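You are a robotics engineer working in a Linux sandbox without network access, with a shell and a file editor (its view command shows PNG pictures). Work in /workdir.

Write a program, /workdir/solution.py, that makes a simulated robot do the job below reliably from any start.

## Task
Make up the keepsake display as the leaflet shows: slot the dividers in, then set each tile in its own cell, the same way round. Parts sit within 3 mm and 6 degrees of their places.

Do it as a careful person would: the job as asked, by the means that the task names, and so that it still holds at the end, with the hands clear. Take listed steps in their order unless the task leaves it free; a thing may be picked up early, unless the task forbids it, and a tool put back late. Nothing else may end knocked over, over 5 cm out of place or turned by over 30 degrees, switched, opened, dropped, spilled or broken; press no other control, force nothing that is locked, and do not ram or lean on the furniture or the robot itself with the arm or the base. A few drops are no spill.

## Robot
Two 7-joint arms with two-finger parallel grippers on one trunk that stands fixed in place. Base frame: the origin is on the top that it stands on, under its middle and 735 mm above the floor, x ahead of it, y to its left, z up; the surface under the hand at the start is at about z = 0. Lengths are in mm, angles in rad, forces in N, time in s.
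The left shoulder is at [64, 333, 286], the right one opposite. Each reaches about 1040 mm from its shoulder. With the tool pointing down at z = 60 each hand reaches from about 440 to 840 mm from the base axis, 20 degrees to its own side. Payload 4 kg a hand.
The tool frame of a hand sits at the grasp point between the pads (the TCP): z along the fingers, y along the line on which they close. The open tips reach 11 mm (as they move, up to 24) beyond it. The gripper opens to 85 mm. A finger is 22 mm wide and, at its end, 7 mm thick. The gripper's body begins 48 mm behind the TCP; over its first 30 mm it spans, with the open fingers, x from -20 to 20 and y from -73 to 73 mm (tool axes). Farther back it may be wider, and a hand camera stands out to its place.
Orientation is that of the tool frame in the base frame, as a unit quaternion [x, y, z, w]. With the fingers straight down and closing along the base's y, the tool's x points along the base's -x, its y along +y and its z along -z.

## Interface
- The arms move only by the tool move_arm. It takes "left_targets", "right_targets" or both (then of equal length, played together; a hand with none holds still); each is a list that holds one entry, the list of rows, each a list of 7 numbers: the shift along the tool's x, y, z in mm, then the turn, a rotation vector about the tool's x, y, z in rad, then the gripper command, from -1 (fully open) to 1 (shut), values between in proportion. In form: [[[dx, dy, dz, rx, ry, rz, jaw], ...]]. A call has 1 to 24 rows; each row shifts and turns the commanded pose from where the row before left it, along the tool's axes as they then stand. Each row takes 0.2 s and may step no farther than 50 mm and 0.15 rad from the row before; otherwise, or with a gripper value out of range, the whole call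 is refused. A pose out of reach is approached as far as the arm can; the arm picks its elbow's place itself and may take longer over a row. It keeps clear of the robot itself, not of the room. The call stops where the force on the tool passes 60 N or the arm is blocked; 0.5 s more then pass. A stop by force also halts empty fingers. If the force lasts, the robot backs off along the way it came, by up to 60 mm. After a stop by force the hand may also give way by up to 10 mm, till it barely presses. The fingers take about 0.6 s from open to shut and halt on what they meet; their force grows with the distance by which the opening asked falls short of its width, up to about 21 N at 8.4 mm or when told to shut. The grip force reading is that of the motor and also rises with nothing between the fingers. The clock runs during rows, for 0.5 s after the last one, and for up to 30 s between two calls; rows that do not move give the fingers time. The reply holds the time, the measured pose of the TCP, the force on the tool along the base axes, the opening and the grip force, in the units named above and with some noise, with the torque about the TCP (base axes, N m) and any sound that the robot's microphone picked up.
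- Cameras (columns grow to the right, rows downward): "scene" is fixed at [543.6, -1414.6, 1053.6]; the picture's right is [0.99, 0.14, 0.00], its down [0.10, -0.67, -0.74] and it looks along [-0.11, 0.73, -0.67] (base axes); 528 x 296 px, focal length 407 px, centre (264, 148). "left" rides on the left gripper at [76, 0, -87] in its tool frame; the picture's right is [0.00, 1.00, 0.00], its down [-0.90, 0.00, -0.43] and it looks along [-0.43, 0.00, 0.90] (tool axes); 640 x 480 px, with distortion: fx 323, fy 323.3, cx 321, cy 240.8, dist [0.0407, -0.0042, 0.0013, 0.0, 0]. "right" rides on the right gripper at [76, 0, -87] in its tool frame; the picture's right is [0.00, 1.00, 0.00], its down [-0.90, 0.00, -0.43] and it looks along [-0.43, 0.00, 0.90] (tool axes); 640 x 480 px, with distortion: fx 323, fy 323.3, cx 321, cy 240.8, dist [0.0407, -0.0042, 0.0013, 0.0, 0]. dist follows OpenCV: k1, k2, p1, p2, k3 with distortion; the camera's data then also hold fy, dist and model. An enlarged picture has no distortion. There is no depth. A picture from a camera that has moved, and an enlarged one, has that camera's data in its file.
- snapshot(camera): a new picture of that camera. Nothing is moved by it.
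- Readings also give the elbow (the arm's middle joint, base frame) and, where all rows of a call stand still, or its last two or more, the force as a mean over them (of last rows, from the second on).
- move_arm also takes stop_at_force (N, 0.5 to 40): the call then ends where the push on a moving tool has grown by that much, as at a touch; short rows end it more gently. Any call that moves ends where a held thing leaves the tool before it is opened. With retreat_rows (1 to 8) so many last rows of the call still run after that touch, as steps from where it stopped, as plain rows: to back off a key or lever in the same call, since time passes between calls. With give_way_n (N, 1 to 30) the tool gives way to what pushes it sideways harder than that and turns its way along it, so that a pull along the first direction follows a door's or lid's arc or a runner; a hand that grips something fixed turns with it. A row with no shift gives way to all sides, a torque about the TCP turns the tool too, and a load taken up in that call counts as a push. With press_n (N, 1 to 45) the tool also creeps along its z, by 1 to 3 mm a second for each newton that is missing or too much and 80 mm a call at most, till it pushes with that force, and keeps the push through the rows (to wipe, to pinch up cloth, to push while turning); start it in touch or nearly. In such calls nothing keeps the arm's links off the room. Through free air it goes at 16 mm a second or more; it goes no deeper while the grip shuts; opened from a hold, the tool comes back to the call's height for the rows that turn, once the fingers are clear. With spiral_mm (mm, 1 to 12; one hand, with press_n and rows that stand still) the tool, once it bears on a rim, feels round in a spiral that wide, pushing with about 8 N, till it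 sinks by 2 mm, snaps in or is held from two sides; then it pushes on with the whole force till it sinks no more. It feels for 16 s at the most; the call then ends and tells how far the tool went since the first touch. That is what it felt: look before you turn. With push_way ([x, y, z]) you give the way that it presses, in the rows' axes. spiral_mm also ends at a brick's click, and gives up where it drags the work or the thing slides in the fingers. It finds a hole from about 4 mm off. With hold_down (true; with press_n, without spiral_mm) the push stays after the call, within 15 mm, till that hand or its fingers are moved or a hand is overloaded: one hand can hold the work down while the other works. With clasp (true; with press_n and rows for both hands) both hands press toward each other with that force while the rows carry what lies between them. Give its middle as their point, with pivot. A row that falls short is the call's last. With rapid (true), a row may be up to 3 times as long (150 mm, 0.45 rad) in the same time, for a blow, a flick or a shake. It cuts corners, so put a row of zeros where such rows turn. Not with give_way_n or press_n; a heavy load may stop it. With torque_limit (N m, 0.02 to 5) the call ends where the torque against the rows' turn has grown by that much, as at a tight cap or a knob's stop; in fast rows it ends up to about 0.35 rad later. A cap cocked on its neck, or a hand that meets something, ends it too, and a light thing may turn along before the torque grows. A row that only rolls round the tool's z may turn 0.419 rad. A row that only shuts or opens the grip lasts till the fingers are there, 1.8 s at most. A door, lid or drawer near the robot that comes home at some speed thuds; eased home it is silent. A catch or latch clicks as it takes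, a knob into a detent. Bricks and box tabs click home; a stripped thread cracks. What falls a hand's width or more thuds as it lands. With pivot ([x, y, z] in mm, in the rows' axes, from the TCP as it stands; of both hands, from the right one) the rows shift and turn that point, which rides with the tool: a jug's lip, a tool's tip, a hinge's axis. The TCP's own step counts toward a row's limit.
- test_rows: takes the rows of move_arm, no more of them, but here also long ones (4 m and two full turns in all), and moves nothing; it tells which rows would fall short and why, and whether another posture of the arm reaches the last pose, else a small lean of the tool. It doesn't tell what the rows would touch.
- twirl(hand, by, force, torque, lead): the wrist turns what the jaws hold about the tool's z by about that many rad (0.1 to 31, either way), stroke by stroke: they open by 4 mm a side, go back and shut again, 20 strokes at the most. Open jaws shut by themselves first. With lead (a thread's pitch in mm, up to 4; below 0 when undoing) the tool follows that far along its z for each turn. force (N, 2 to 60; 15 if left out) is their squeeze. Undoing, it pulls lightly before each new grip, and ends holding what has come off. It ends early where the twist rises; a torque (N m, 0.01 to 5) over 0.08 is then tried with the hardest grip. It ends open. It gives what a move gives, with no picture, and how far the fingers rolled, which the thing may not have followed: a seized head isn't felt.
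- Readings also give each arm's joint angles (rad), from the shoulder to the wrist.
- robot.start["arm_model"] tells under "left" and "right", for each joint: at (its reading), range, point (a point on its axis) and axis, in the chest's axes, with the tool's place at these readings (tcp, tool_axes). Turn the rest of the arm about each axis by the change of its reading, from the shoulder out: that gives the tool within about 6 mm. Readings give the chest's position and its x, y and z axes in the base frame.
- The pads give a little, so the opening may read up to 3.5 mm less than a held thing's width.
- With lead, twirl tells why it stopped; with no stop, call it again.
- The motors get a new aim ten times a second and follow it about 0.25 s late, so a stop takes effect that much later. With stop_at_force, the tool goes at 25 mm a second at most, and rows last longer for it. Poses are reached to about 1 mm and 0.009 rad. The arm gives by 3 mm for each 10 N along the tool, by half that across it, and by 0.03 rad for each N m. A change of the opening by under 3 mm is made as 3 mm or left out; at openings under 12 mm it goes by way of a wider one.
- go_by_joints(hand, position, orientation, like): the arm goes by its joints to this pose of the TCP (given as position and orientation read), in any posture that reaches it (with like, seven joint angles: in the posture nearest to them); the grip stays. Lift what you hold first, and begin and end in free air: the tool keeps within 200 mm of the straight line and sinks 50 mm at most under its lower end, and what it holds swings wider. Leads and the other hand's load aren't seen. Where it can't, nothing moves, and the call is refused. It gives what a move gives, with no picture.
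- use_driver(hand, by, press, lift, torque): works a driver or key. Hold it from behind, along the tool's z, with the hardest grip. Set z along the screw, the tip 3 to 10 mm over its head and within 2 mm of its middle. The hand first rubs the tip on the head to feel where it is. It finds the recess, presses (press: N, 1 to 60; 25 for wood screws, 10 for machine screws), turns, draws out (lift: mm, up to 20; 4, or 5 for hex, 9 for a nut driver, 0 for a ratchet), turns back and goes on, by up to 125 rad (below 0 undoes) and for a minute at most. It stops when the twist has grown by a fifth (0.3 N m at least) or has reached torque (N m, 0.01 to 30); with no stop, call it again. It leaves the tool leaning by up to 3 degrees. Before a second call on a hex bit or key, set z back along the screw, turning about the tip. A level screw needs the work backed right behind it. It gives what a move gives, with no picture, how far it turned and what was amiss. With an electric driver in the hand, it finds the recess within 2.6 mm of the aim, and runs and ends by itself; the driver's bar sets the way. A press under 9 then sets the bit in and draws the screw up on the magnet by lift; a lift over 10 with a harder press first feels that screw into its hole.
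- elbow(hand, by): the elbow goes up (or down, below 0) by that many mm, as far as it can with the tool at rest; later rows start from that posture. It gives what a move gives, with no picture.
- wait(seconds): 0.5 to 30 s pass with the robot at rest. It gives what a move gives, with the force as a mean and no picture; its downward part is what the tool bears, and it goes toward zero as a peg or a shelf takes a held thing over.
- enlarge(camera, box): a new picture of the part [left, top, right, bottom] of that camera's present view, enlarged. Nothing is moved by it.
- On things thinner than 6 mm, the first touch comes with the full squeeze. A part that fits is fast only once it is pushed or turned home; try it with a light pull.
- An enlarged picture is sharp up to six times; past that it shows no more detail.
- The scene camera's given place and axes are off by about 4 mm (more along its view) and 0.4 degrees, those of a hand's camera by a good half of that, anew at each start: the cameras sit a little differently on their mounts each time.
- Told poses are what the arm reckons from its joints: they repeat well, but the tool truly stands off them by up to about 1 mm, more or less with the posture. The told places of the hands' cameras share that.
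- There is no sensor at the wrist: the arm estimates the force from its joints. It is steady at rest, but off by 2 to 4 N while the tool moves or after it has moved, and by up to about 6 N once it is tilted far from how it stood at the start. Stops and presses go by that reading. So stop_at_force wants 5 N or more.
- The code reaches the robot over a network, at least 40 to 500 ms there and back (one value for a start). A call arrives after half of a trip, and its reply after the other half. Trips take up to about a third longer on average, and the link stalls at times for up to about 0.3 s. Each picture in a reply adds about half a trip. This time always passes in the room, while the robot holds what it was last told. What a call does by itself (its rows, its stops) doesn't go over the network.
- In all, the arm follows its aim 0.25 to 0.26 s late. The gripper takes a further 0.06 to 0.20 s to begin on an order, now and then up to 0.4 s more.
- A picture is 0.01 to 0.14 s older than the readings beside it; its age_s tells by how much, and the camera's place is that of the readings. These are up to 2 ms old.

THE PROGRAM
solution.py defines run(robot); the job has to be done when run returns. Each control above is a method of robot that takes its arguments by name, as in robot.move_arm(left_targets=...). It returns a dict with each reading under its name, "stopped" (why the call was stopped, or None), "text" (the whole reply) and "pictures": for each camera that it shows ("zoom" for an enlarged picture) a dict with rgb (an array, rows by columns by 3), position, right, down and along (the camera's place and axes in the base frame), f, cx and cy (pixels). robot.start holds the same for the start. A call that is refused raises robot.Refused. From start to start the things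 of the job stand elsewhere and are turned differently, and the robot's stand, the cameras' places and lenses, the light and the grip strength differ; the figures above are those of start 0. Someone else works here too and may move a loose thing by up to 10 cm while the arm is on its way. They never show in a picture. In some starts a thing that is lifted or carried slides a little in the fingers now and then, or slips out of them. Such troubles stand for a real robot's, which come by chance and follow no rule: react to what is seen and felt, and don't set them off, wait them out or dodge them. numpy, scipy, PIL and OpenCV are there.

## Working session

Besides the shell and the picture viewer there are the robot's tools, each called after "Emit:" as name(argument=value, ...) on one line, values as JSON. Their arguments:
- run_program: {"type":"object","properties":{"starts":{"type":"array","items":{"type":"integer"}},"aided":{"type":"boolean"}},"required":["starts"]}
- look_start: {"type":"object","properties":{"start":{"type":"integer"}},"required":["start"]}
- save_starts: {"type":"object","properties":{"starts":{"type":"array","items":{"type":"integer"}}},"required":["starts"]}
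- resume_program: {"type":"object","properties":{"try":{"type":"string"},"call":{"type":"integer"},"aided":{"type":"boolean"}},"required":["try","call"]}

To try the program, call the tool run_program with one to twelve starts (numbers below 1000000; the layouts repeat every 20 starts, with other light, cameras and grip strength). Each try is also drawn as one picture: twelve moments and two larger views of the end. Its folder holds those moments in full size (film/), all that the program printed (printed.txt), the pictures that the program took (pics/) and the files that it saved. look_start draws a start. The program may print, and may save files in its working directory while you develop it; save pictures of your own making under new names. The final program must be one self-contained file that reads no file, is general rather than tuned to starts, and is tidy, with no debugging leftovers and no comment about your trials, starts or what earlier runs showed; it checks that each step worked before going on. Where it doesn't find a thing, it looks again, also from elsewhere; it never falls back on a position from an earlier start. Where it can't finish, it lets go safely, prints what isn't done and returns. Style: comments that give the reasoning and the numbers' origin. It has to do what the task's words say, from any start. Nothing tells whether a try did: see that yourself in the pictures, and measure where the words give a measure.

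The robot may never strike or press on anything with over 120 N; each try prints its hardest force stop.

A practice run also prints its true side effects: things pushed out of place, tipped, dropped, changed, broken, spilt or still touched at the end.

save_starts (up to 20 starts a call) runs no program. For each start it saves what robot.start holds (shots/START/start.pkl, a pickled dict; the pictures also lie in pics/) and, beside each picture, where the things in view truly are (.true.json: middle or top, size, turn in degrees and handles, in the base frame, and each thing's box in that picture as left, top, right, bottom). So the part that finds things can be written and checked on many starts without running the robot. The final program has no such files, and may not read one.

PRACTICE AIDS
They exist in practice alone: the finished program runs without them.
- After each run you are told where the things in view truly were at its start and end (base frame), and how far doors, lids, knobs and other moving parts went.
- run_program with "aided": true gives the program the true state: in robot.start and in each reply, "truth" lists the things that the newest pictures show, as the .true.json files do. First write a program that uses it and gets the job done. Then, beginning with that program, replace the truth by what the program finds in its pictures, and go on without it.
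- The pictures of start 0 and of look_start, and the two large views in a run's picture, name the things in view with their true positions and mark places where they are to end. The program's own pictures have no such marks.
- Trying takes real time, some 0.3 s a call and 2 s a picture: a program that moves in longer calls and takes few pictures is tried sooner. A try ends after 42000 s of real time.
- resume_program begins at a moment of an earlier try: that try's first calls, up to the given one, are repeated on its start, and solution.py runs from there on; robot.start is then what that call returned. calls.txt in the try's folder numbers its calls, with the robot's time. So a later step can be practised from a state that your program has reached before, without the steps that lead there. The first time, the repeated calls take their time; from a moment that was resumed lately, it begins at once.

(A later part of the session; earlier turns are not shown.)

```bash
cd /workdir && cat src/f_find.py src/g_plan.py src/z_debug.py exp/drop.py
```

```text
# ---------------------------------------------------------------- finding things by their colours

# Colours in linear light, a white plate being 1, and how much glare each surface throws (measured in pictures).
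PALETTE = {'mat': (0.082, 0.205, 0.143, 0.01), 'pine': (0.80, 0.63, 0.39, 0.04), 'brown': (0.32, 0.18, 0.09, 0.03),
           'white': (0.95, 0.95, 0.92, 0.1), 'grey': (0.28, 0.27, 0.25, 0.05), 'black': (0.04, 0.04, 0.04, 0.02),
           'yellow': (0.86, 0.67, 0.08, 0.2), 'green': (0.11, 0.31, 0.08, 0.1), 'blue': (0.07, 0.18, 0.42, 0.12),
           'purple': (0.21, 0.11, 0.38, 0.12), 'pink': (0.68, 0.22, 0.31, 0.1), 'red': (0.55, 0.07, 0.07, 0.08),
           'teal': (0.08, 0.37, 0.33, 0.12), 'sky': (0.35, 0.62, 0.95, 0.2)}
BINS = 32


def colour_bin(light):
    """Where colours fall in a table that is even to the eye and reaches to twice a white plate's brightness."""
    steps = (BINS * np.clip(light / 2, 0, 0.999) ** (1 / GAMMA)).astype(int)
    return steps @ (BINS * BINS, BINS, 1)


def colour_table():
    """For each bin, the chance of each colour of the palette: counted from draws of shade, glare and cast."""
    random, count, counts = np.random.default_rng(0), 40000, []
    for name, (*colour, glare) in PALETTE.items():
        shade = random.lognormal(-0.05, 0.32, (count, 1))
        shine = glare * random.exponential(1, (count, 1)) ** 2 / 2
        hits = np.bincount(colour_bin((shade * colour + shine) * random.lognormal(0, 0.06, (count, 3))), None, BINS ** 3)
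        common = 4 if name in ('mat', 'pine') else 1
        counts.append(common / count * gaussian_filter(hits.reshape(BINS, BINS, BINS).astype(float), 0.6).ravel())
    return dict(zip(PALETTE, (counts / (np.sum(counts, 0) + 5e-5)).astype(np.float32)))


CHANCES = colour_table()


def balance_of(light, otherwise=None):
    """The gains that undo a picture's exposure and cast, judged by the green mat if enough of that is in it."""
    pixels = light[::2, ::2].reshape(-1, 3)
    red, green, blue = pixels.T
    mat = pixels[(green > 1.5 * red) & (green > 1.1 * blue) & (green < 2.3 * blue) & (green > 4)]
    if len(mat) > len(pixels) * (0.005 if otherwise is None else 0.1):
        return PALETTE['mat'][:3] / np.median(mat, 0)
    return np.full(3, 0.5 / np.median(green)) if otherwise is None else otherwise


class Chart:
    """What several pictures show of an area, laid out as seen from straight above."""

    def __init__(self, views, middle, half, pitch):
        self.views, self.middle, self.pitch, self.layers = views, middle, pitch, {}
        x, y = np.meshgrid(*[np.arange(-extent, extent, pitch) for extent in half])
        self.places = apply(middle, np.dstack([x, y, 0 * x]))[..., :2]

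    def layer(self, colours, z):
        """The chance that each place, at this height, has one of the colours."""
        z = round(z / 4) * 4
        if z not in self.layers:
            points = np.dstack([self.places, np.full(self.places.shape[:2], z)])
            # Steep views count most: in them, things hide less of each other and heights matter less.
            self.layers[z] = [(colour_bin(view.colours(points, True) * view.balance),
                               view.shows(points) * unit(view.eye - points)[..., 2] ** 4) for view in self.views]
        table = sum(CHANCES[colour] for colour in colours.split() if colour != 'thin')
        seen = sum(weight for _, weight in self.layers[z]) + 0.01
        chance = (sum(table[bins] * weight for bins, weight in self.layers[z]) / seen).astype(np.float32)
        if 'thin' in colours:       # only streaks narrower than 20 mm count, and they are broadened a little
            streaks = cv2.morphologyEx(chance, cv2.MORPH_TOPHAT, np.ones((round(20 / self.pitch),) * 2))
            chance = cv2.dilate(streaks, np.ones((3, 3)))
        return chance

    def find(self, cues, z, yaws, apart=35.0, count=3):
        """The likeliest level poses, at height z, of a thing that meets all these cues: a list of (score, pose)."""
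        layers = [self.layer(cue.colours, z + cue.height) for cue in cues]
        scores = [np.prod([np.maximum(cv2.filter2D(layer, -1, cue.mask(yaw, self.pitch)), 0)
                           for cue, layer in zip(cues, layers)], 0) for yaw in yaws]
        best, which, found = np.max(scores, 0) ** (1 / len(cues)), np.argmax(scores, 0), []
        for _ in range(count):
            at = np.unravel_index(best.argmax(), best.shape)
            found.append((float(best[at]), flat(*self.places[at], z, yaw_of(self.middle) + yaws[which[at]])))
            best[np.linalg.norm(self.places - self.places[at], axis=2) < apart] = -1
        return found


def turns(step, span=180):
    """Yaws in steps of so many degrees."""
    return np.radians(np.arange(0, span, step))


HALF_TURN = flat(0, 0, 0, np.pi)


def way_round(head, T, views):
    """Above 0 if a thing's head is where pose T has it, below 0 if it is opposite."""
    colour, spots = head
    hue = lambda light: unit(np.maximum(light, 1e-3) ** (1 / GAMMA))
    here, opposite, votes = apply(T, spots), apply(T @ HALF_TURN, spots), [np.zeros(1)]
    for view in views:
        seen = hue(view.colours(np.stack([here, opposite]), True) * view.balance)
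        miss = np.linalg.norm(seen - hue(np.array(PALETTE[colour][:3])), axis=2)
        votes.append((miss[1] - miss[0])[view.shows(here) & view.shows(opposite)])
    return np.concatenate(votes).mean()


def measure_tile(tile, view):
    """A tile's pose in one close view, from a rough place. Returns it with the share of edges borne out.

    It may lie on the table or the mat, or lean on the mat's edge or on anything that it has fallen on,
    and its plate is nearly square: so the fit starts from many poses that all look alike from the camera.
    """
    z = tile.pose[2, 3]
    _, rough = Chart([view], at_height(tile.pose, 0), (60, 60), 1.5).find(tile.cues, z, turns(5))[0]
    spread, best = freedom(2.5, 3, 0.08, 0.07), (0.0, tile.pose)
    # The colours can put it off by a few mm, and then the fit may catch on the wrong one of two parallel edges.
    for guess in (rough, *[rough @ pose((0, side, 0)) for side in (-6, 6)], tile.pose):
        for tilt, heights in ((0.0, (10, 19, 26, 48)), (0.22, (15, 26)), (0.45, (20, 34))):
            seeds = [pose(view.eye + (guess[:3, 3] - view.eye) * (view.eye[2] - height) / (view.eye[2] - z),
                          tilt * np.array([np.cos(axis), np.sin(axis), 0])) @ flat(0, 0, 0, yaw_of(guess) + quarter)
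                     for height in heights for axis in np.arange(8 if tilt else 1) * np.pi / 4
                     for quarter in (0, np.pi / 2)]
            found = sorted((search(tile.shape, seed, [view], spread, 7) for seed in seeds), key=lambda f: -f[1])
            for T, _ in found[:2]:
                for turn in (np.eye(4), HALF_TURN) if tile.head else (np.eye(4),):
                    fitted, support = fit(tile.shape, T @ turn, [view], spread / 2, 4)
                    best = max(best, (support, fitted), key=lambda f: f[0])
            if best[0] > 0.7:
                return best[::-1]
    return best[::-1]


# ---------------------------------------------------------------- finding a part that lies any way up

class Cover:
    """Scores poses of a part by the area that they cover in some pictures: plus if it has its colours, else minus."""

    def __init__(self, part, views, near, others):
        self.views, self.random, self.maps = views, np.random.default_rng(0), []
        low, high = np.array(part.boxes[0])
        self.middle, self.half = (low + high) / 2, (high - low) / 2
        self.corners = part.corners - self.middle
        # Patches strewn evenly over its boxes: each has a place, and a normal as long as its area.
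        patches = [self.strew(*np.array(box) - self.middle, 120 // (1 + 2 * i)) for i, box in enumerate(part.boxes)]
        self.points, self.normals = map(np.vstack, zip(*patches))
        self.box = np.concatenate([[i] * len(points) for i, (points, _) in enumerate(patches)])
        for view in views:
            bins = colour_bin(view.light * view.balance)
            body, top = [sum((CHANCES[name] for name in set(names.split())), np.zeros(BINS ** 3, np.float32))[bins]
                         for names in part.colours]
            # An area much broader than the part, such as the table, doesn't count as its colour.
            broad = round((2.6 * np.sort(self.half)[1] + 15) / view.pixel_size(near))
            body = cv2.morphologyEx(body, cv2.MORPH_TOPHAT, np.ones((broad, broad)))
            # A plate and its keepsake may hide each other, and known things may hide both: that counts neither way.
            gain = 2 * np.dstack([np.maximum(body, top / 2), np.maximum(top, body / 2)]) - 1
            for corners in others:
                cv2.fillConvexPoly(gain, cv2.convexHull(view.project(corners).astype(np.int32)), (0, 0))
            self.maps.append(gain)

    def strew(self, low, high, count):
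        areas = np.prod(high - low) / (high - low)
        share, *shares = qmc.Halton(4, scramble=False).random(count).T
        face = np.searchsorted(np.cumsum([*areas, *areas]) / (2 * areas.sum()), share)
        normals = np.vstack([np.eye(3), -np.eye(3)])[face]
        shares = np.where(normals == 0, np.transpose(shares), normals > 0)
        return low + shares * (high - low), normals * 2 * areas.sum() / count

    def score(self, places, axes):
        points = (places[:, None] + self.points @ axes.transpose(0, 2, 1)).astype(np.float32)
        total = 0
        for view, gain in zip(self.views, self.maps):
            areas = np.maximum(np.einsum('nj,njk->nk', unit(view.eye - places), axes) @ self.normals.T, 0)
            gains = cv2.remap(gain, view.project(points).astype(np.float32), None, cv2.INTER_LINEAR)
            total += (areas * np.where(self.box, gains[..., 1], gains[..., 0])).sum(1)
        # It can neither sink into the table nor hang over the tallest thing on it.
        lowest = (places[:, 2:] + axes[:, 2] @ self.corners.T).min(1)
        return total / len(self.views) - 100 * np.abs(lowest - np.clip(lowest, 0, TALLEST))

    def best(self, near, reach):
        """The best poses round this point, as (score, pose): many random ones climb, and the worse drop out."""
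        random = self.random
        places = random.uniform((*near[:2] - reach, 5), (*near[:2] + reach, 60), (200, 150, 3))
        colour = sum(cv2.remap(cv2.blur(gain[..., 0], (int(14 / view.pixel_size(near)) + 1,) * 2),
                               view.project(places).astype(np.float32), None, cv2.INTER_LINEAR)
                     for view, gain in zip(self.views, self.maps))
        places = np.repeat(places.reshape(-1, 3)[np.argsort(-colour.ravel())[:500]], 16, 0)
        # A long thing lies with its length about level.
        squat = self.half[0] < 2 * self.half[1]
        angles = random.uniform(-np.pi, np.pi, (len(places), 4)) * (1, 0.08, 1, squat)
        axes = (Rotation.from_euler('ZYX', angles[:, :3]) * Rotation.from_rotvec(angles[:, 3:] * UP)).as_matrix()
        scores, levers = self.score(places, axes), np.sqrt(self.half @ self.half - self.half ** 2)
        for kept, step in zip(np.geomspace(200, 16, 14).astype(int), np.geomspace(6, 0.8, 14)):
            best, tries = np.argsort(-scores)[:kept], 2400 // kept
            jolts = step * random.standard_normal((2, kept * tries, 3))
            jolts[:, ::tries] = 0
            places = np.repeat(places[best], tries, 0) + jolts[0]
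            axes = np.repeat(axes[best], tries, 0) @ Rotation.from_rotvec(jolts[1] / levers).as_matrix()
            scores = self.score(places, axes)
            best = scores.reshape(kept, tries).argmax(1) + tries * np.arange(kept)
            places, axes, scores = places[best], axes[best], scores[best]
        return [(scores[i], pose(places[i], axes[i]) @ pose(-self.middle)) for i in np.argsort(-scores)]


def measure_fallen(part, views, guesses):
    """The pose that the edges bear out best, of the guesses and their lookalikes, and the share borne out."""
    tried, best = [], (guesses[0][1], 0.0)
    turn = 3 / np.abs(part.corners).max()
    for score, guess in guesses:
        if score > 0.8 * guesses[0][0] and all(np.dot(gap(guess, other), (1, 20)) > 4 for other in tried):
            for seed in (guess @ lookalike for lookalike in part.lookalikes):
                tried.append(seed)
                found = fit(part.shape, seed, views, freedom(2.5, 2.5, 0.12, turn), 7)
                best = max(best, fit(part.shape, found[0], views, freedom(1.5, 1.5, 0.06, turn / 2), 4), found,
                           key=lambda option: option[1])
    return best


# ---------------------------------------------------------------- choosing poses

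def hand_balls(opening):
    """Balls (centre, radius) that stand for the hand, in the tool's frame."""
    inner, tip = opening / 2, tip_reach(opening)
    finger = [(x, inner + 4, tip - z, 4) for x in (-7, 0, 7) for z in (4, 12)]
    finger += [(0, inner + 8, tip - 24, 8), (0, inner + 12, tip - 48, 15), (0, 48, -62, 24)]
    balls = [(x, side * y, z, r) for x, y, z, r in finger for side in (-1, 1)]
    balls += [(0, 0, -90, 45), (84, 0, -102, 34), (45, 0, -125, 30), (0, 0, -170, 48), (45, 0, -190, 42),
              (0, 0, -250, 52), (0, 0, -315, 60)]
    return np.array(balls, float)


def room_to(balls, solids):
    return min(((balls[:, :3] @ s.normals.T - s.offsets).max(1) - balls[:, 3]).min() for s in solids)


def clearance(T, opening, solids):
    """The least room between the hand at T and these solids."""
    balls = hand_balls(opening)
    return room_to(np.c_[apply(T, balls[:, :3]), balls[:, 3]], solids)


def room_between(balls, others):
    return (np.linalg.norm(balls[:, None, :3] - others[:, :3], axis=2) - balls[:, 3:] - others[:, 3]).min()


def crowding(room, wanted):
    """A cost for having less room than wanted; inf for a touch."""
    return np.inf if room < 0.5 else 2.0 * max(0.0, 1 - room / wanted) ** 2


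class Grip:
    """A way to take a part: the tool's pose in the part's frame, and what it takes to get there."""

    PAD_MIDDLE = 8.0        # the pads' patch of touch lies about this far behind the tips

    def __init__(self, part, heading, width, middle, flip, lean, roll):
        self.width = width
        self.opening = min(width + 16 + 30 * abs(roll), 85.0)
        x, y = middle * np.cos(heading), middle * np.sin(heading)
        touch = downward(x, y, part.tip_height + self.PAD_MIDDLE, heading - np.pi / 2 + flip, lean)
        back = pose((0, 0, self.PAD_MIDDLE - tip_reach(width)))
        self.tool = touch @ back
        # A tile that is taken askew about the tool's x is set straight by the closing pads.
        self.askew = touch @ pose(turn=(roll, 0, 0)) @ back


def grips_of(part):
    """All grips on a part with what speaks against each, the plainest first."""
    is_tile = isinstance(part, Tile)
    leans = np.radians([0, -5, 5, -10, 10, -15, 15] + [-20, 20, -26, 26] * is_tile)
    rolls = np.radians([0, -8, 8, -16, 16] if is_tile else [0])
    options = []
    for rank, (heading, width, middle) in enumerate(part.grips):
        # Jaws square to the plate leave the fingers most room in the cell; of two grips, the first is the surer.
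        odd = 0.15 * abs(np.sin(2 * heading)) + 0.2 * rank * (len(part.grips) == 2)
        options += [(odd + (lean / 0.35) ** 2 + abs(roll) / 0.2, heading, width, middle, flip, lean, roll)
                    for flip in (0, np.pi) for lean in leans for roll in rolls]
    for cost, *how in sorted(options):
        yield cost, Grip(part, *how)


def best_grip(hand, part, targets, solids, limit=8.0):
    """The cheapest grip with which this hand takes the part and brings it to one of the targets: (cost, grip)."""
    best = (limit, None)
    for cost, grip in grips_of(part):
        if cost >= best[0]:
            break
        pick = part.pose @ grip.askew
        cost += hand.chain.strain(pick)
        if cost >= best[0]:
            continue
        cost += crowding(clearance(pick, grip.opening, solids), 6.0) + hand.chain.strain(shifted(pick, (0, 0, 60))) / 2
        for target in targets:
            if cost >= best[0]:
                break
            total = cost + hand.chain.strain(target @ grip.tool)
            if total < best[0]:
                best = (total, grip)
    return best


# ======== DEV HOOKS
import pickle as _pk, time as _time, sys as _sys
np.set_printoptions(precision=2, suppress=True, linewidth=200)
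_LOG = []
import builtins as _bi, traceback as _tb
_OUT = open('log.txt', 'w')
def _log(*a, **k): _bi.print(*a, file=_OUT, flush=True)
def print(*a): _log('PRINT', *a); _bi.print(*[str(x)[:120] for x in a])
def _p(T): return '%s %s' % (T[:3, 3], np.degrees(rotvec(T)))
_fit0 = fit
def fit(shape, T, views, spread, reach):
    S, s = _fit0(shape, T, views, spread, reach)
    who = _sys._getframe(1).f_code.co_name
    if who not in ('measure_tile', 'see_frame', 'fit_from_afar', 'measure_fallen'): _keep(who, T, S, s, views)
    return S, s
def _keep(who, T, S, s, views):
    _log('   fit', who, [getattr(v, 'n', 0) for v in views], _p(inv(T) @ S), '%.2f' % s)
    _LOG.append(dict(who=who, n=[getattr(v, 'n', 0) for v in views], T0=T, T=S, s=s, poses=[v.pose for v in views], part=_PART[0], bl=[[(b.normals, b.offsets) for b in v.blockers] for v in views]))
_mt0 = measure_tile
def measure_tile(tile, view):
    S, s = _mt0(tile, view); _keep('measure_tile', tile.pose, S, s, [view]); _log('    at', _p(S)); return S, s
_mf0 = measure_fallen
def measure_fallen(part, views, guesses):
    S, s = _mf0(part, views, guesses); _keep('measure_fallen', guesses[0][1], S, s, views); _log('    at', _p(S), 'tilt %.0f' % np.degrees(np.arccos(S[2, 2])), 'cover', [int(g[0]) for g in guesses[::3]]); return S, s
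_hunt0 = Job.hunt
def _hunt(self, part, near):
    _LOG.append(dict(hunt=part.name, near=near, first=_N[0] + 1, others=[apply(o.pose, o.corners) for o in self.parts if o.pose is not None]))
    return _hunt0(self, part, near)
Job.hunt = _hunt
_wr0 = way_round
def way_round(*a):
    w = _wr0(*a); _log('    way %s %.3f' % (a[0][0], w)); return w
_fm0 = fit_with_mount
def fit_with_mount(*a):
    r = _fm0(*a); _log('  calib', _p(r[0]), _p(r[1]), '%.2f' % r[2]); return r
_find0 = Chart.find
def _find(self, cues, *a, **k):
    r = _find0(self, cues, *a, **k)
    if _sys._getframe(1).f_code.co_name != 'measure_tile': _log('    find', cues[0].colours, *['%.2f %s %.0f |' % (s, T[:2, 3].round(), np.degrees(yaw_of(T))) for s, T in r])
    return r
Chart.find = _find
_sf0 = Job.see_frame
def _sf(self, view, frame, *a):
    r = _sf0(self, view, frame, *a); _log('      frame', view.n, _p(inv(frame) @ r)); return r
Job.see_frame = _sf
_N = [0]; _PART = ['frame']
_pic0 = Hand.picture
def _picture(self, *a, **k):
    v = _pic0(self, *a, **k); _N[0] += 1; v.n = _N[0]
    _LOG.append(dict(pic=v.n, rgb=cv2.imencode('.jpg', v.image.astype(np.uint8), [1, 97, cv2.IMWRITE_JPEG_SAMPLING_FACTOR, cv2.IMWRITE_JPEG_SAMPLING_FACTOR_444])[1], told=v.told, focal=v.focal, centre=v.centre, lens=v.lens, pose=v.pose, tool=self.now, opening=self.opening, balance=v.balance))
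    return v
Hand.picture = _picture
_send0 = Hand.send
def _send(self, rows, **o):
    _send0(self, rows, **o)
    extra = [l for l in self.text.split('\n') if not l.startswith(('left', 'right', 'chest', 'clock'))]
    _log('    mv', self.side[0], len(rows), self.now[:3, 3], 'e', self.now[:3, 3] - self.aim[:3, 3], '%.1f' % (1000 * gap(self.now, self.aim)[1]), 'F', self.force, 'op', self.opening, self.grip_force, o or '', self.stopped or '', extra or '')
Hand.send = _send
_place0 = Job.place
def _place(self, part):
    _PART[0] = part.name; _log('==', part.name, 'real %.0f' % (_time.time() - _T0))
    return _place0(self, part)
Job.place = _place
_swing0 = Hand.swing
def _swing(self, T):
    ok = _swing0(self, T); _log('    swing', self.side[0], ok, T[:3, 3], self.now[:3, 3] - T[:3, 3], 'tilt %.0f' % np.degrees(tilt_of(T)), self.stopped or '')
    return ok
Hand.swing = _swing
_T0 = _time.time()
_run0 = run
def run(robot):
    try: _run0(robot)
    except Exception as e: _bi.print('EXC', repr(e)[:100]); _log(_tb.format_exc())
    finally: _pk.dump(_LOG, open('log.pkl', 'wb')); _log('real %.0f' % (_time.time() - _T0))


# ======== EXPERIMENT: let go of every part during its carry
_rng = np.random.default_rng(int(_time.time()))
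_DROP = [None]
_send1 = Hand.send
def _send2(self, rows, **o):
    if _DROP[0] is not None:
        k = min(_DROP[0], len(rows) - 1); _DROP[0] = None
        rows = [list(r) for r in rows[:k + 3]]
        j = 1 - (self.opening + 14) / 42.5
        for r in rows[k:]: r[6] = j
        self.jaw = j; _send1(self, rows, **o); self.aim = self.now.copy()
        raise Lost('dropped')
    _send1(self, rows, **o)
Hand.send = _send2
def _insert(self, hand, part):
    strain, seat = min(((hand.chain.strain(hand.frame @ seat @ inv(self.held)), seat) for seat in self.seats(np.eye(4), part)), key=lambda option: option[0])
    goal = shifted(hand.frame @ seat, (0, 0, part.depth - seat[2, 3] + 16)) @ inv(self.held)
    way = hand.path([goal], 45.)
    _DROP[0] = int(_rng.integers(0, max(2, int(len(way) * .8))))
    _log('DROP', part.name, _DROP[0], len(way))
    self.travel(hand, goal, apply(self.held, part.corners))
def _place2(self, part):
    _PART[0] = part.name
    try:
        if part.pose is None: return
        hand = self.choose_hand(part); view = self.measure(hand, part); self.take(hand, part, view); _insert(self, hand, part)
    except Trouble as t:
        _log('T', t)
    _DROP[0] = None; self.held = None; part.pose = None
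    near = hand.now[:3, 3] * (1, 1, 0)
    hand.move(at_height(hand.aim, 170), opening=OPEN)
    try: self.hunt(part, near)
    except Trouble as t: _log('T', t)
    tr = self.robot.snapshot(camera=self.nearer(near).side).get('truth', [])
    key = part.name if isinstance(part, Divider) else part.name.split()[-1]
    for t in tr:
        if key in t['name']: _log('TRUE', t['name'], t['centre'], t['yaw'], t['tilt'])
    _LOG.append(dict(truth=tr, part=part.name))
def _work(self):
    for hand in self.hands: hand.move(at_height(hand.aim, HIGH))
    for hand in self.hands: self.park(hand)
    self.find_frame()
    for hand in self.hands:
        self.calibrate(hand); self.park(hand)
    self.survey(self.parts)
    for part in self.parts: _place2(self, part)
    for part in self.parts: part.seated = True
Job.work = _work
```

```bash
cd /workdir && sed -n 1,290p src/h_job.py
```

```text
# ---------------------------------------------------------------- the job

HIGH = 360.0        # from here the fingers clear the leaflet
# Where a hand waits, near its own shoulder and out of the other's way: radius, bearing, height.
PARKED = {'left': (280, np.radians(-40), 340), 'right': (400, np.radians(-50), 320)}
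# Places to look down on, along and across the board. The first four show all of it and the table round it.
LOOKOUTS = ((0, 0), (-270, 0), (310, 0), (150, -150), (200, 90), (-150, -150), (420, -130), (0, -220), (-60, 90))
CLEAR_SIGHT = unit((0, -0.15, 1))       # in a hand camera's axes: the part of its picture that the fingers leave free


def aimed(hand, eye, point, heading):
    """The tool pose that has its camera at `eye` and the point in the clear upper part of its picture."""
    T = downward(0, 0, 0, heading)
    sight = (T @ hand.camera)[:3, :3] @ CLEAR_SIGHT
    wanted = unit(point - eye)
    T = pose(turn=unit(np.cross(sight, wanted)) * np.arccos(np.clip(sight @ wanted, -1, 1))) @ T
    return shifted(T, eye - apply(T, hand.camera[:3, 3]))


def apart(A, B):
    return np.linalg.norm((A - B)[:2, 3])


class Job:
    def __init__(self, robot):
        self.robot = robot
        self.left, self.right = self.hands = Hand(robot, 'left'), Hand(robot, 'right')
        self.dividers, self.tiles = make_kit()
        self.parts = self.dividers + self.tiles
        self.frame, self.frame_shape = None, frame_shape()
        self.scenery = []       # the leaflet and the wall
        self.holders = []       # where the dividers stood: their holders stay there
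        self.held = None        # the pose, in its tool's frame, of the part that a hand has taken

    def other(self, hand):
        return self.left if hand is self.right else self.right

    def nearer(self, point):
        return min(self.hands, key=lambda hand: np.linalg.norm(point - hand.chain.shoulder))

    def solids(self, but=None):
        """Everything known that a hand has to keep off."""
        found = [Solid([UP], [0.0]), *self.scenery]
        if self.frame is not None:
            found += [wall.placed(self.frame) for wall in frame_walls()]
        for part in self.parts:
            if part is not but and part.pose is not None:
                found += [solid.placed(part.pose) for solid in part.solids]
        return found

    # ------------------------------------------------------------ getting about

    def travel(self, hand, goal, load=None, opening=None):
        """Up, across and down to the goal, low but over everything. `load`: a held thing's corners, tool frame."""
        balls = hand_balls(hand.opening)
        lowest = balls[:, :3] if load is None else np.vstack([balls[:, :3], load])
        way = hand.path([at_height(goal, hand.aim[2, 3])], 45.0)
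        needed = TALLEST + 14 + max(T[2, 3] - apply(T, lowest)[:, 2].min() for T in [hand.aim, *way])
        while self.scenery and needed < HIGH - 30 and min(
                clearance(at_height(T, needed), OPEN, self.scenery[:1]) for T in way[:-1] or way) < 5:
            needed += 30
        goals = [at_height(hand.aim, needed)] if hand.aim[2, 3] < needed - 1 else []
        goals += [at_height(goal, needed)] if goal[2, 3] < needed - 1 else []
        other = self.other(hand).body()
        postures = [hand.chain.solve(T) for T in hand.path([*goals, goal], 45.0)[::-3]]
        if any(joints is not None and room_between(hand.body(joints), other) < 30 for joints in postures):
            self.park(self.other(hand))
        if not hand.move(*goals, goal, opening=opening):
            raise Trouble(f'the {hand.side} hand did not arrive ({hand.stopped})')

    def park(self, hand):
        radius, bearing, z = PARKED[hand.side]
        x, y = hand.chain.shoulder[:2] + radius * np.array([np.cos(bearing), np.sin(bearing)])
        goal = downward(x, y, z, bearing + np.pi)
        if gap(goal, hand.now)[0] > 10:
            hand.move(at_height(hand.aim, max(hand.aim[2, 3], 200)), opening=OPEN)
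            if self.room_to_swing(hand, goal) < 10 or not hand.swing(goal):
                hand.move(at_height(hand.aim, z), goal)

    def room_to_swing(self, hand, goal):
        """The least room that the arm has while its joints turn evenly to the goal."""
        joints = hand.chain.solve(goal)
        if joints is None:
            return -np.inf
        solids, other = [Solid([UP], [TALLEST]), *self.scenery], self.other(hand).body()
        bodies = [hand.body(between) for between in np.linspace(hand.joints, joints, 7)[1:]]
        return min(min(room_to(balls, solids), room_between(balls, other)) for balls in bodies)

    def straighten(self, hand):
        """In straight moves the elbow drifts aside; the plans are made for an elbow that is up."""
        if abs(hand.joints[2]) > 0.35:
            hand.move(at_height(hand.aim, max(hand.aim[2, 3], 160)))
            hand.swing(hand.aim)

    def viewpoint(self, hand, point, height=175.0, avoid_yaws=()):
        """A tool pose from which the hand's camera sees this point from above, clear of the fingers."""
        best, solids = (np.inf, None), self.solids()
        options = [(abs(lean) * 2 + (off - 55) / 150 + 3 * sum(abs(wrap(yaw - y)) < 1.0 for y in avoid_yaws),
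                    yaw, off, lean) for yaw in np.arange(12) * np.pi / 6 for off in (55, 100, 145)
                   for lean in (0, -0.25, 0.25) if abs(np.arctan2(off, height) + lean - 0.35) < 0.42]
        for cost, yaw, off, lean in sorted(options):
            if cost >= best[0]:
                break
            T = downward(0, 0, 0, yaw, lean)
            eye = point + (-off * np.cos(yaw), -off * np.sin(yaw), height)
            T = shifted(T, eye - apply(T, hand.camera[:3, 3]))
            cost += hand.chain.strain(T) + 0.1 * abs(wrap(yaw_of(T @ inv(hand.aim))))
            if cost < best[0]:
                cost += crowding(clearance(T, OPEN, solids), 25.0)
            if cost < best[0]:
                best = (cost, T)
        if best[1] is None:
            raise Trouble(f'the {hand.side} hand cannot look at {np.round(point)}')
        return best[1]

    def overlook(self, point, height=430.0):
        """A wide view of this point of the table from high above it, by the nearer hand."""
        hand = self.nearer(point)
        point, best = np.array([*point[:2], 0.0]), (np.inf, None)
        out = point[:2] - hand.chain.shoulder[:2]
        for reach in np.clip(np.linalg.norm(out), 330, 560) - np.array([0, 60, 120]):
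            eye = np.array([*hand.chain.shoulder[:2] + reach * unit(out), height])
            for heading in np.arange(12) * np.pi / 6:
                T = aimed(hand, eye, point, heading)
                cost = (hand.chain.strain(T) + 0.1 * abs(wrap(yaw_of(T @ inv(hand.aim))))
                        + np.linalg.norm(eye[:2] - point[:2]) / 200 + crowding(clearance(T, OPEN, self.solids()), 30))
                best = min(best, (cost, T), key=lambda option: option[0])
        if best[1] is not None:
            self.straighten(hand)
            self.travel(hand, best[1], opening=OPEN)
        return hand.picture()

    # ------------------------------------------------------------ finding things

    def find_frame(self):
        """Find the board from afar, then the frame and the leaflet from above it."""
        views = [View(self.robot.snapshot(camera='scene')['pictures']['scene'])]
        reach = Chart(views + [hand.picture() for hand in self.hands], pose((400, 0, 0)), (900, 1100), 12)
        _, board = reach.find(BOARD_CUES, MAT_HEIGHT, turns(6))[0]
        for count, place in enumerate(LOOKOUTS):
            views.append(self.overlook(apply(board, (*place, 0))))
            score, frame = Chart(views[1:], board, (400, 300), 4).find(
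                FRAME_CUES, MAT_HEIGHT + FRAME_HEIGHT, turns(3, 360))[0]
            if score > 0.55:
                # The leaflet faces the frame from behind it. It scores 0.7 if both ends of its foot show, else 0.5.
                behind = Chart(views[1:], frame @ pose((0, 220, 0)), (450, 260), 4)
                score, leaflet = behind.find(LEAFLET_CUES, 0, turns(2, 60) - np.pi / 6)[0]
                if score > (0.6 if count < 4 else 0.4):
                    self.frame = frame
                    self.scenery = [solid.placed(leaflet) for solid in leaflet_solids()]
                    return
        raise Trouble('the frame and the leaflet were not found')

    def calibrate(self, hand):
        """Look at the frame from three sides: that gives both its pose and the camera's true seat."""
        yaws = []
        for height in (200.0, 230.0, 185.0):
            views = []
            for _ in range(3):
                T = self.viewpoint(hand, self.frame[:3, 3], height, yaws[-2:])
                yaws.append(hand.polar(T)[3])
                self.travel(hand, T)
                views.append(hand.picture(apply(self.frame, RIM_CORNERS), 12))
            frame, mount, support = fit_with_mount(self.frame_shape, self.frame, views)
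            if support > 0.7:
                self.frame, hand.frame, hand.mount = frame, frame, mount
                return
        raise Trouble('the frame could not be measured')

    def survey(self, wanted, near=None):
        """Look over the table, first round the point `near`, till the wanted parts are found."""
        places = [apply(self.frame, (*place, 0)) for place in LOOKOUTS]
        if near is not None:
            places = [near, *sorted(places, key=lambda place: np.linalg.norm(place - near))]
        views = []
        for place in places:
            views.append(self.overlook(place))
            views[-1].blockers += [self.scenery[0], *[wall.placed(self.frame, 2) for wall in frame_walls()]]
            # A fair likeness counts only once so much has been seen that no better one is to be expected.
            if near is not None or len(views) >= 4:
                self.spot_parts(views, 0.35 if len(views) >= 4 else 0.55)
                if all(part.pose is not None for part in wanted):
                    return

    def spot_parts(self, views, least):
        """Note where the loose parts show. The best likenesses come first, and no two parts share a place."""
        chart, found = Chart(views, self.frame, BOARD_HALF + (200, 240), 3), []
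        for part in self.parts:
            if not part.seated:
                is_tile = isinstance(part, Tile)
                # A tile's plate has its top 10 mm over the table or 19 mm, on the mat.
                z, step, floor = (16, 10, least) if is_tile else (MAT_HEIGHT + part.depth, 2, 0.55)
                found += [(score, part, T) for score, T in chart.find(part.cues, z, turns(step))
                          if score > (floor if part.pose is None else 0.55)]
        noted = []
        for _, part, T in sorted(found, key=lambda option: -option[0]):
            taken = [other.pose for other in self.parts if other is not part and other.pose is not None]
            refuted = sum(apart(T, place) < 20 for place in part.missed) > 2
            if part not in noted and not refuted and all(apart(T, place) > 25 for place in taken):
                part.pose = T
                noted.append(part)

    def see_frame(self, view, frame, hiding, doubt):
        """The frame's pose in this one view, from a guess that is good to `doubt` mm unless it has been nudged."""
        kept = view.blockers
        view.blockers = kept + hiding
        found, support = polish(self.frame_shape, frame, [view], freedom(doubt, doubt / 2, 0.001, doubt / 200))
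        moved, better = fit(self.frame_shape, frame, [view], freedom(2.5, doubt / 2, 0.001, 0.01), 6)
        view.blockers = kept
        return moved if better > support + 0.1 else found

    def look_at(self, hand, part, points, margin):
        """A view of the points that knows which other things stand in the way of the part."""
        view = hand.picture(points, margin)
        for other in self.tiles:
            if other is not part and other.pose is not None:
                view.blockers.append(other.solids[1].placed(other.pose, 0.7))
        return view

    def walls(self, frame, but=None):
        """The frame's walls and the dividers that are in."""
        return ([wall.placed(frame, -0.3) for wall in frame_walls()]
                + [d.solids[0].placed(frame @ d.seat) for d in self.dividers if d.seated and d is not but])

    def measure(self, hand, part):
        """Look at a part from close by and note its pose. Returns the view."""
        self.straighten(hand)
        T = self.viewpoint(hand, part.pose[:3, 3], avoid_yaws=part.looked_from[-2:])
        part.looked_from.append(hand.polar(T)[3])
        self.travel(hand, T, opening=OPEN)
        view = self.look_at(hand, part, apply(part.pose, part.corners), 28)
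        view.blockers += self.walls(hand.frame, part)
        if isinstance(part, Tile):
            seen, support = measure_tile(part, view)
        else:
            seen, support = fit(part.shape, part.pose, [view], freedom(4, 0.5, 0.002, 0.03), 9)
        if support < 0.55:
            part.missed.append(part.pose)
            raise Lost(f'the {part.name} is not where it was seen')
        part.pose = seen if part.head is None or way_round(part.head, seen, [view]) > 0 else seen @ HALF_TURN
        return view

    def hunt(self, part, near):
        """Look from several sides for a part that lies any way up round this point. Returns the close views."""
        others = [apply(other.pose, other.corners) for other in self.parts if other.pose is not None]
        hand, views, yaws = self.nearer(near), [self.overlook(near)], []
        guesses = Cover(part, views, near, others).best(near, 170)
        for _ in range(3):
            corners = apply(guesses[0][1], part.corners)
            middle = corners.mean(0)
            T = self.viewpoint(hand, middle, 210.0, yaws)
            yaws.append(hand.polar(T)[3])
            self.travel(hand, T, opening=OPEN)
            views.append(self.look_at(hand, part, corners, 40))
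            views[-1].blockers += self.walls(hand.frame, part)
            guesses = Cover(part, views, middle, others).best(middle, 70)
        seen, support = measure_fallen(part, views[1:], guesses)
        if support < 0.45:
            part.upset = False
            raise Lost(f'the {part.name} does not lie where it fell')
        part.pose = seen if part.head is None or way_round(part.head, seen, views[1:]) >= 0 else seen @ HALF_TURN
        return views[1:]

    # ------------------------------------------------------------ taking a part

    def seats(self, frame, part):
        return [frame @ part.seat @ flat(0, 0, 0, turn) for turn in part.turns]

    def sits(self, frame, part):
        """Whether a part is in its place, by a closer measure than the 3 mm and 6 degrees that are asked."""
        for seat in self.seats(frame, part):
            off = inv(seat) @ part.pose
            off[2, 3] = max(off[2, 3], 0.0)     # it can't be lower than the floor, whatever a picture says
            turned = np.linalg.norm(rotvec(off))
            if np.linalg.norm(off[:3, 3]) < 2.7 and turned < min(0.085, 2.7 / np.abs(part.corners).max()):
                return True
        return False

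    def in_the_way(self, part):
        return self.solids(part) + [part.solids[0].placed(part.pose)] * isinstance(part, Tile)

    def choose_hand(self, part):
        """The hand that has the easier job with this part, else the nearer one."""
        solids = self.in_the_way(part)
        return min(self.hands, key=lambda hand: (best_grip(hand, part, self.seats(hand.frame, part), solids)[0],
                                                 np.linalg.norm(part.pose[:3, 3] - hand.chain.shoulder)))

    def free_places(self, part):
```

```bash
cd /workdir && sed -n 291,560p src/h_job.py
```

```text
        """Poses in which the part could stand on the bare mat, those nearest to the frame first."""
        solids, places = self.solids(part)[1:] + self.holders, []
        underside = part.corners[part.corners[:, 2] == -part.depth]
        points = np.vstack([np.linspace(a, b, 7) for a in underside for b in underside])
        for u, v, turn in itertools.product(range(-360, 361, 40), range(-120, 121, 40), range(0, 360, 45)):
            T = flat(u, v, part.depth - FRAME_HEIGHT, np.radians(turn))
            spread = np.abs(apply(T, points)[:, :2])
            if (spread < BOARD_HALF - 8).all() and (spread > FRAME_HALF + 30).any(1).all():
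                if room_to(np.c_[apply(self.frame @ T, points), [0] * len(points)], solids) > 15:
                    places.append((np.hypot(u, v) + 40 * abs(wrap(np.radians(turn))), self.frame @ T))
        return [T for _, T in sorted(places, key=lambda place: place[0])]

    def take(self, hand, part, first):
        """Take the part that the view `first` has shown, and lift it off."""
        solids = self.in_the_way(part)
        _, grip = best_grip(hand, part, self.seats(hand.frame, part), solids)
        if grip is None:
            # No one grip does for both ends of the way: the part will be set down and taken anew.
            _, grip = best_grip(hand, part, self.free_places(part)[:40], solids, 12.0)
        if grip is None:
            raise Trouble(f'the {part.name} is out of reach')
        self.travel(hand, part.pose @ grip.askew @ pose((0, 0, -45)))
        second = self.look_at(hand, part, apply(part.pose, part.corners), 20)
        second.blockers += self.walls(hand.frame, part)
        spread = freedom(3, 2, 0.08, 0.05) if isinstance(part, Tile) else freedom(3, 0.5, 0.002, 0.03)
        seen, support = fit(part.shape, part.pose, [second], spread / 2, 4)
        if support < 0.45 or gap(seen, part.pose)[0] > 3.5:
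            raise Lost(f'the {part.name} has moved')
        part.pose, _ = polish(part.shape, seen, [first, second], spread)
        if part.head and way_round(part.head, part.pose, [first, second]) < 0:
            raise Trouble(f'it is not clear which way round the {part.name} lies')
        pick = part.pose @ grip.askew
        hand.set_jaws(grip.opening)
        if not hand.line_up(pick @ pose((0, 0, -22)), [(0, 0, 0)]) or not hand.move(pick, step=3.0, stop_at_force=8):
            raise Lost(f'the fingers met something on the way to the {part.name}')
        if not hand.grasp(grip.width):
            hand.set_jaws(grip.opening)
            raise Lost(f'the {part.name} is not between the fingers')
        # The pads centre the part between them and set it square to them.
        found, expected = inv(hand.now) @ part.pose, inv(grip.tool)
        self.held, part.pose = pose((found[0, 3], expected[1, 3], found[2, 3]), expected[:3, :3]), None
        hand.move(shifted(hand.aim, (0, 0, 16)), step=6.0)
        if not hand.holding():
            raise Lost(f'the {part.name} has slipped out')

    def let_go(self, hand, part):
        """Open the jaws a little, draw them off the part, and open them fully above it."""
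        part.pose, self.held = hand.now @ self.held, None
        hand.set_jaws(hand.opening + RELEASE)
        hand.move(hand.aim @ pose((0, 0, -20)), step=8.0)
        hand.move(shifted(hand.aim, (0, 0, 35)), opening=OPEN)

    def put_down(self, hand, part):
        """Stand the held part on a free place of the mat, from where it can be taken anew."""
        solids, best = self.solids(), (np.inf, None)
        for rank, T in enumerate(self.free_places(part)):
            tool, cost = T @ inv(self.held), rank / 40
            if cost < best[0]:
                cost += hand.chain.strain(tool) + crowding(clearance(tool, hand.opening + RELEASE, solids), 10)
                best = min(best, (cost, tool), key=lambda option: option[0])
        if best[1] is not None:
            self.travel(hand, shifted(best[1], (0, 0, 25)), apply(self.held, part.corners))
        hand.move(shifted(hand.aim, (0, 0, -2 - apply(hand.now @ self.held, part.corners)[:, 2].min())),
                  step=2.5, stop_at_force=6)
        self.let_go(hand, part)

    # ------------------------------------------------------------ putting it in

    def watch(self, hand, part):
        """Bring the idle hand's camera to where it sees the held part from another side.

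        The holding hand's own camera tells little of how deep the part hangs or how it tilts.
        """
        helper, T = self.other(hand), hand.now @ self.held
        middle, points = T[:3, 3], apply(T, part.shape.points)
        fingers = [*hand.solids(), CAMERA_BODY.placed(hand.now @ hand.camera)]
        own_sight = unit(apply(hand.now, hand.camera[:3, 3]) - middle)

        def poor_view(eye):
            seen = part.shape.facing(T, eye) & ~np.any([s.hides(points, eye) for s in fingers], 0)
            return 4 * (1 - seen.mean()) + 3 * max(0.0, own_sight @ unit(eye - middle) - 0.6)

        def awkward(tool):
            return helper.chain.strain(tool) + tilt_of(tool) ** 2 + crowding(self.room_to_swing(helper, tool) - 20, 40)

        best = (np.inf, None)
        camera = helper.now @ helper.camera
        if unit(apply(inv(camera), middle)) @ CLEAR_SIGHT > 0.95:
            best = (poor_view(camera[:3, 3]) + awkward(helper.aim) - 0.6, helper.aim)
        eyes = [middle + (far * np.cos(bearing), far * np.sin(bearing), 250)
                for bearing in np.arange(18) * np.pi / 9 for far in (250, 330)]
        for cost, i in sorted((poor_view(eye), i) for i, eye in enumerate(eyes)):
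            for heading in np.arange(8) * np.pi / 4:
                tool = aimed(helper, eyes[i], middle, heading)
                if cost + tilt_of(tool) ** 2 < best[0] and helper.chain.strain(tool) < best[0] - cost:
                    best = min(best, (cost + awkward(tool), tool), key=lambda option: option[0])
        if best[1] is None or best[1] is not helper.aim and not helper.swing(best[1]):
            raise Trouble(f'there is no place to watch the {part.name} from')

    def both_views(self, hand, part, T, doubt):
        """Pictures of the part at T from both hands, and the frame as the first of them shows it."""
        helper = self.other(hand)
        corners = apply(T, part.corners)
        body = [s.placed(T, doubt) for s in part.solids]
        own = self.look_at(hand, part, corners, 28 if isinstance(part, Tile) else 12)
        frame = self.see_frame(own, hand.frame, body, 0.4)
        side = self.look_at(helper, part, np.vstack([corners, apply(frame, RIM_CORNERS)]), 5)
        side.blockers += [*hand.solids(), CAMERA_BODY.placed(hand.now @ hand.camera)]
        # The two arms' errors differ; the frame, which both see, ties the side view to this hand.
        side.pose = frame @ inv(self.see_frame(side, helper.frame, body, 1.5)) @ side.pose
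        for view in (own, side):
            view.blockers += self.walls(frame, part)
        return [own, side], frame

    def sight(self, hand, part, doubt):
        """Measure the held part, which may have slid, and the frame in the same pictures. Returns the frame."""
        if not hand.holding():
            raise Lost(f'the {part.name} has slipped out')
        T, best = hand.now @ self.held, (None, 0.0)
        views, frame = self.both_views(hand, part, T, doubt)
        size = np.abs(part.corners).max()
        for slid in (doubt, 3.5, 6.0):
            if best[1] < 0.55:
                seen = fit(part.shape, T, views, freedom(slid, slid, slid / size, slid / size), 3 * slid)
                best = max(best, seen, key=lambda option: option[1])
        if best[1] < 0.35:
            raise Trouble(f'the {part.name} cannot be seen in the fingers')
        self.held = inv(hand.now) @ best[0]
        return frame

    def insert(self, hand, part):
        """Carry the held part to its place, ease it in, let go and look whether it sits."""
        is_tile = isinstance(part, Tile)
        strain, seat = min(((hand.chain.strain(hand.frame @ seat @ inv(self.held)), seat)
                            for seat in self.seats(np.eye(4), part)), key=lambda option: option[0])
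        if strain == np.inf:
            raise Trouble(f'the {part.name} has to be taken another way')
        rim = part.depth - seat[2, 3]       # how high over its seat the part is when its underside meets the rim
        underside = part.corners[part.corners[:, 2] == -part.depth]
        frame = hand.frame

        def over(height):
            return shifted(frame @ seat, (0, 0, height)) @ inv(self.held)

        self.travel(hand, over(rim + 16), apply(self.held, part.corners))
        self.watch(hand, part)
        for _ in range(5):
            frame = self.sight(hand, part, 3.0)
            hand.move(over(rim + 4), step=6.0, stop_at_force=8)
            frame = self.sight(hand, part, 1.0)
            hand.line_up(over(rim + 2), apply(self.held, underside))
            went = hand.move(over(rim - 7), step=1.4, stop_at_force=6)
            self.sight(hand, part, 2.0)
            if went and apply(inv(frame) @ hand.now @ self.held, underside)[:, 2].max() < -2.5:
                break
            hand.move(shifted(hand.aim, (0, 0, 18)), step=5.0)
        else:
            raise Trouble(f'the {part.name} does not go in')
        # A divider is pressed home; a tile is let go just over the floor, or as low as the fingers have room.
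        stop = 0.5 if is_tile else -1.0
        while is_tile and stop < rim - 6 and clearance(over(stop), hand.opening + RELEASE, self.walls(frame)) < 1.8:
            stop += 1
        hand.move(shifted(hand.aim, (0, 0, over(stop)[2, 3] - hand.now[2, 3])), step=2.0,
                  stop_at_force=7 if is_tile else 20)
        self.let_go(hand, part)
        views, frame = self.both_views(hand, part, frame @ seat, 1.0)
        part.pose, support = fit(part.shape, frame @ seat, views, freedom(1, 2, 0.03, 0.02), 4)
        if support < 0.45 or not self.sits(frame, part):
            raise Trouble(f'the {part.name} does not seem to sit right')
        # The board is light and may have been nudged; both hands follow it.
        drift = 0.5 * (frame - hand.frame)[:3, 3] * (1, 1, 0)
        for each in self.hands:
            each.frame = shifted(each.frame, drift)

    def place(self, part):
        """Get one part into its seat, mending what goes wrong on the way."""
        near = None
        for _ in range(7):
            hand = None
            try:
                if part.pose is None:
                    self.survey([part], near)
                if part.pose is None:
                    print(f'The {part.name} was not found.')
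                    return
                hand, near = self.choose_hand(part), part.pose[:3, 3]
                view = self.measure(hand, part)
                if not self.sits(hand.frame, part):
                    self.take(hand, part, view)
                    self.insert(hand, part)
                part.pose, part.seated = self.frame @ part.seat, True
                self.frame_shape = frame_shape([divider for divider in self.dividers if divider.seated])
                return
            except Trouble as trouble:
                print(f'Trying again: {trouble}.')
                if isinstance(trouble, Lost):
                    part.pose = None
                if hand is not None:
                    near = self.recover(hand, part, near)

    def recover(self, hand, part, near):
        """Free the hand and lift it clear. Returns the point round which the part is to be looked for."""
        if self.held is not None and hand.holding():
            with contextlib.suppress(Trouble):
                self.put_down(hand, part)
        if self.held is not None and not hand.holding():
            near, self.held = apply(hand.now, self.held[:3, 3]), None
        if self.held is not None:
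            raise Trouble(f'the {part.name} cannot be set down')
        hand.move(shifted(hand.aim, (0, 0, 50)))
        hand.set_jaws(OPEN)
        return near

    def inspect(self):
        """Look at the finished display from above; a part that doesn't show in its seat counts as not in."""
        hand = self.nearer(self.frame[:3, 3])
        self.travel(hand, self.viewpoint(hand, self.frame[:3, 3], 230.0), opening=OPEN)
        view = hand.picture(apply(self.frame, RIM_CORNERS), 10)
        tiles = [tile for tile in self.tiles if tile.seated]
        keepsakes = [tile.solids[1].placed(tile.pose, 1.0) for tile in tiles]
        frame, fingers = self.see_frame(view, hand.frame, keepsakes, 1.0), view.blockers
        for i, tile in enumerate(tiles):
            view.blockers = fingers + self.walls(frame) + keepsakes[:i] + keepsakes[i + 1:]
            tile.pose, support = fit(tile.shape, frame @ tile.seat, [view], freedom(1, 0.1, 0.002, 0.02), 4)
            upright = tile.head is None or way_round(tile.head, tile.pose, [view]) > 0
            tile.seated = support > 0.4 and upright and self.sits(frame, tile)

    def work(self):
        for hand in self.hands:
            hand.move(at_height(hand.aim, HIGH))
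        for hand in self.hands:
            self.park(hand)
        self.find_frame()
        for hand in self.hands:
            self.calibrate(hand)
            self.park(hand)
        self.survey(self.parts)
        self.holders = [d.solids[0].placed(d.pose, 10) for d in self.dividers if d.pose is not None]
        for divider in self.dividers:
            self.place(divider)
            if not divider.seated:
                raise Trouble('without all dividers the tiles have no cells')
        for _ in range(2):
            for tile in self.tiles:
                if not tile.seated:
                    self.place(tile)
            self.inspect()
            if all(tile.seated for tile in self.tiles):
                return

    def finish(self):
        """Let go of whatever is still held, as low as it will go, and take the hands away."""
        for hand in self.hands:
            if hand.holding():
                hand.move(at_height(hand.aim, 25), step=3.0, stop_at_force=6)
                hand.set_jaws(hand.opening + RELEASE)
                hand.move(shifted(hand.aim, (0, 0, 50)), step=10.0)
        for hand in sorted(self.hands, key=lambda h: -h.now[2, 3]):
            self.park(hand)
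        left_over = [part.name for part in self.parts if not part.seated]
        print(f"Not done: {', '.join(left_over)}." if left_over else 'The display is made up.')


def run(robot):
    job = Job(robot)
    try:
        job.work()
    except (Trouble, robot.Refused) as trouble:
        print(f'Giving up: {trouble}.')
    job.finish()
```

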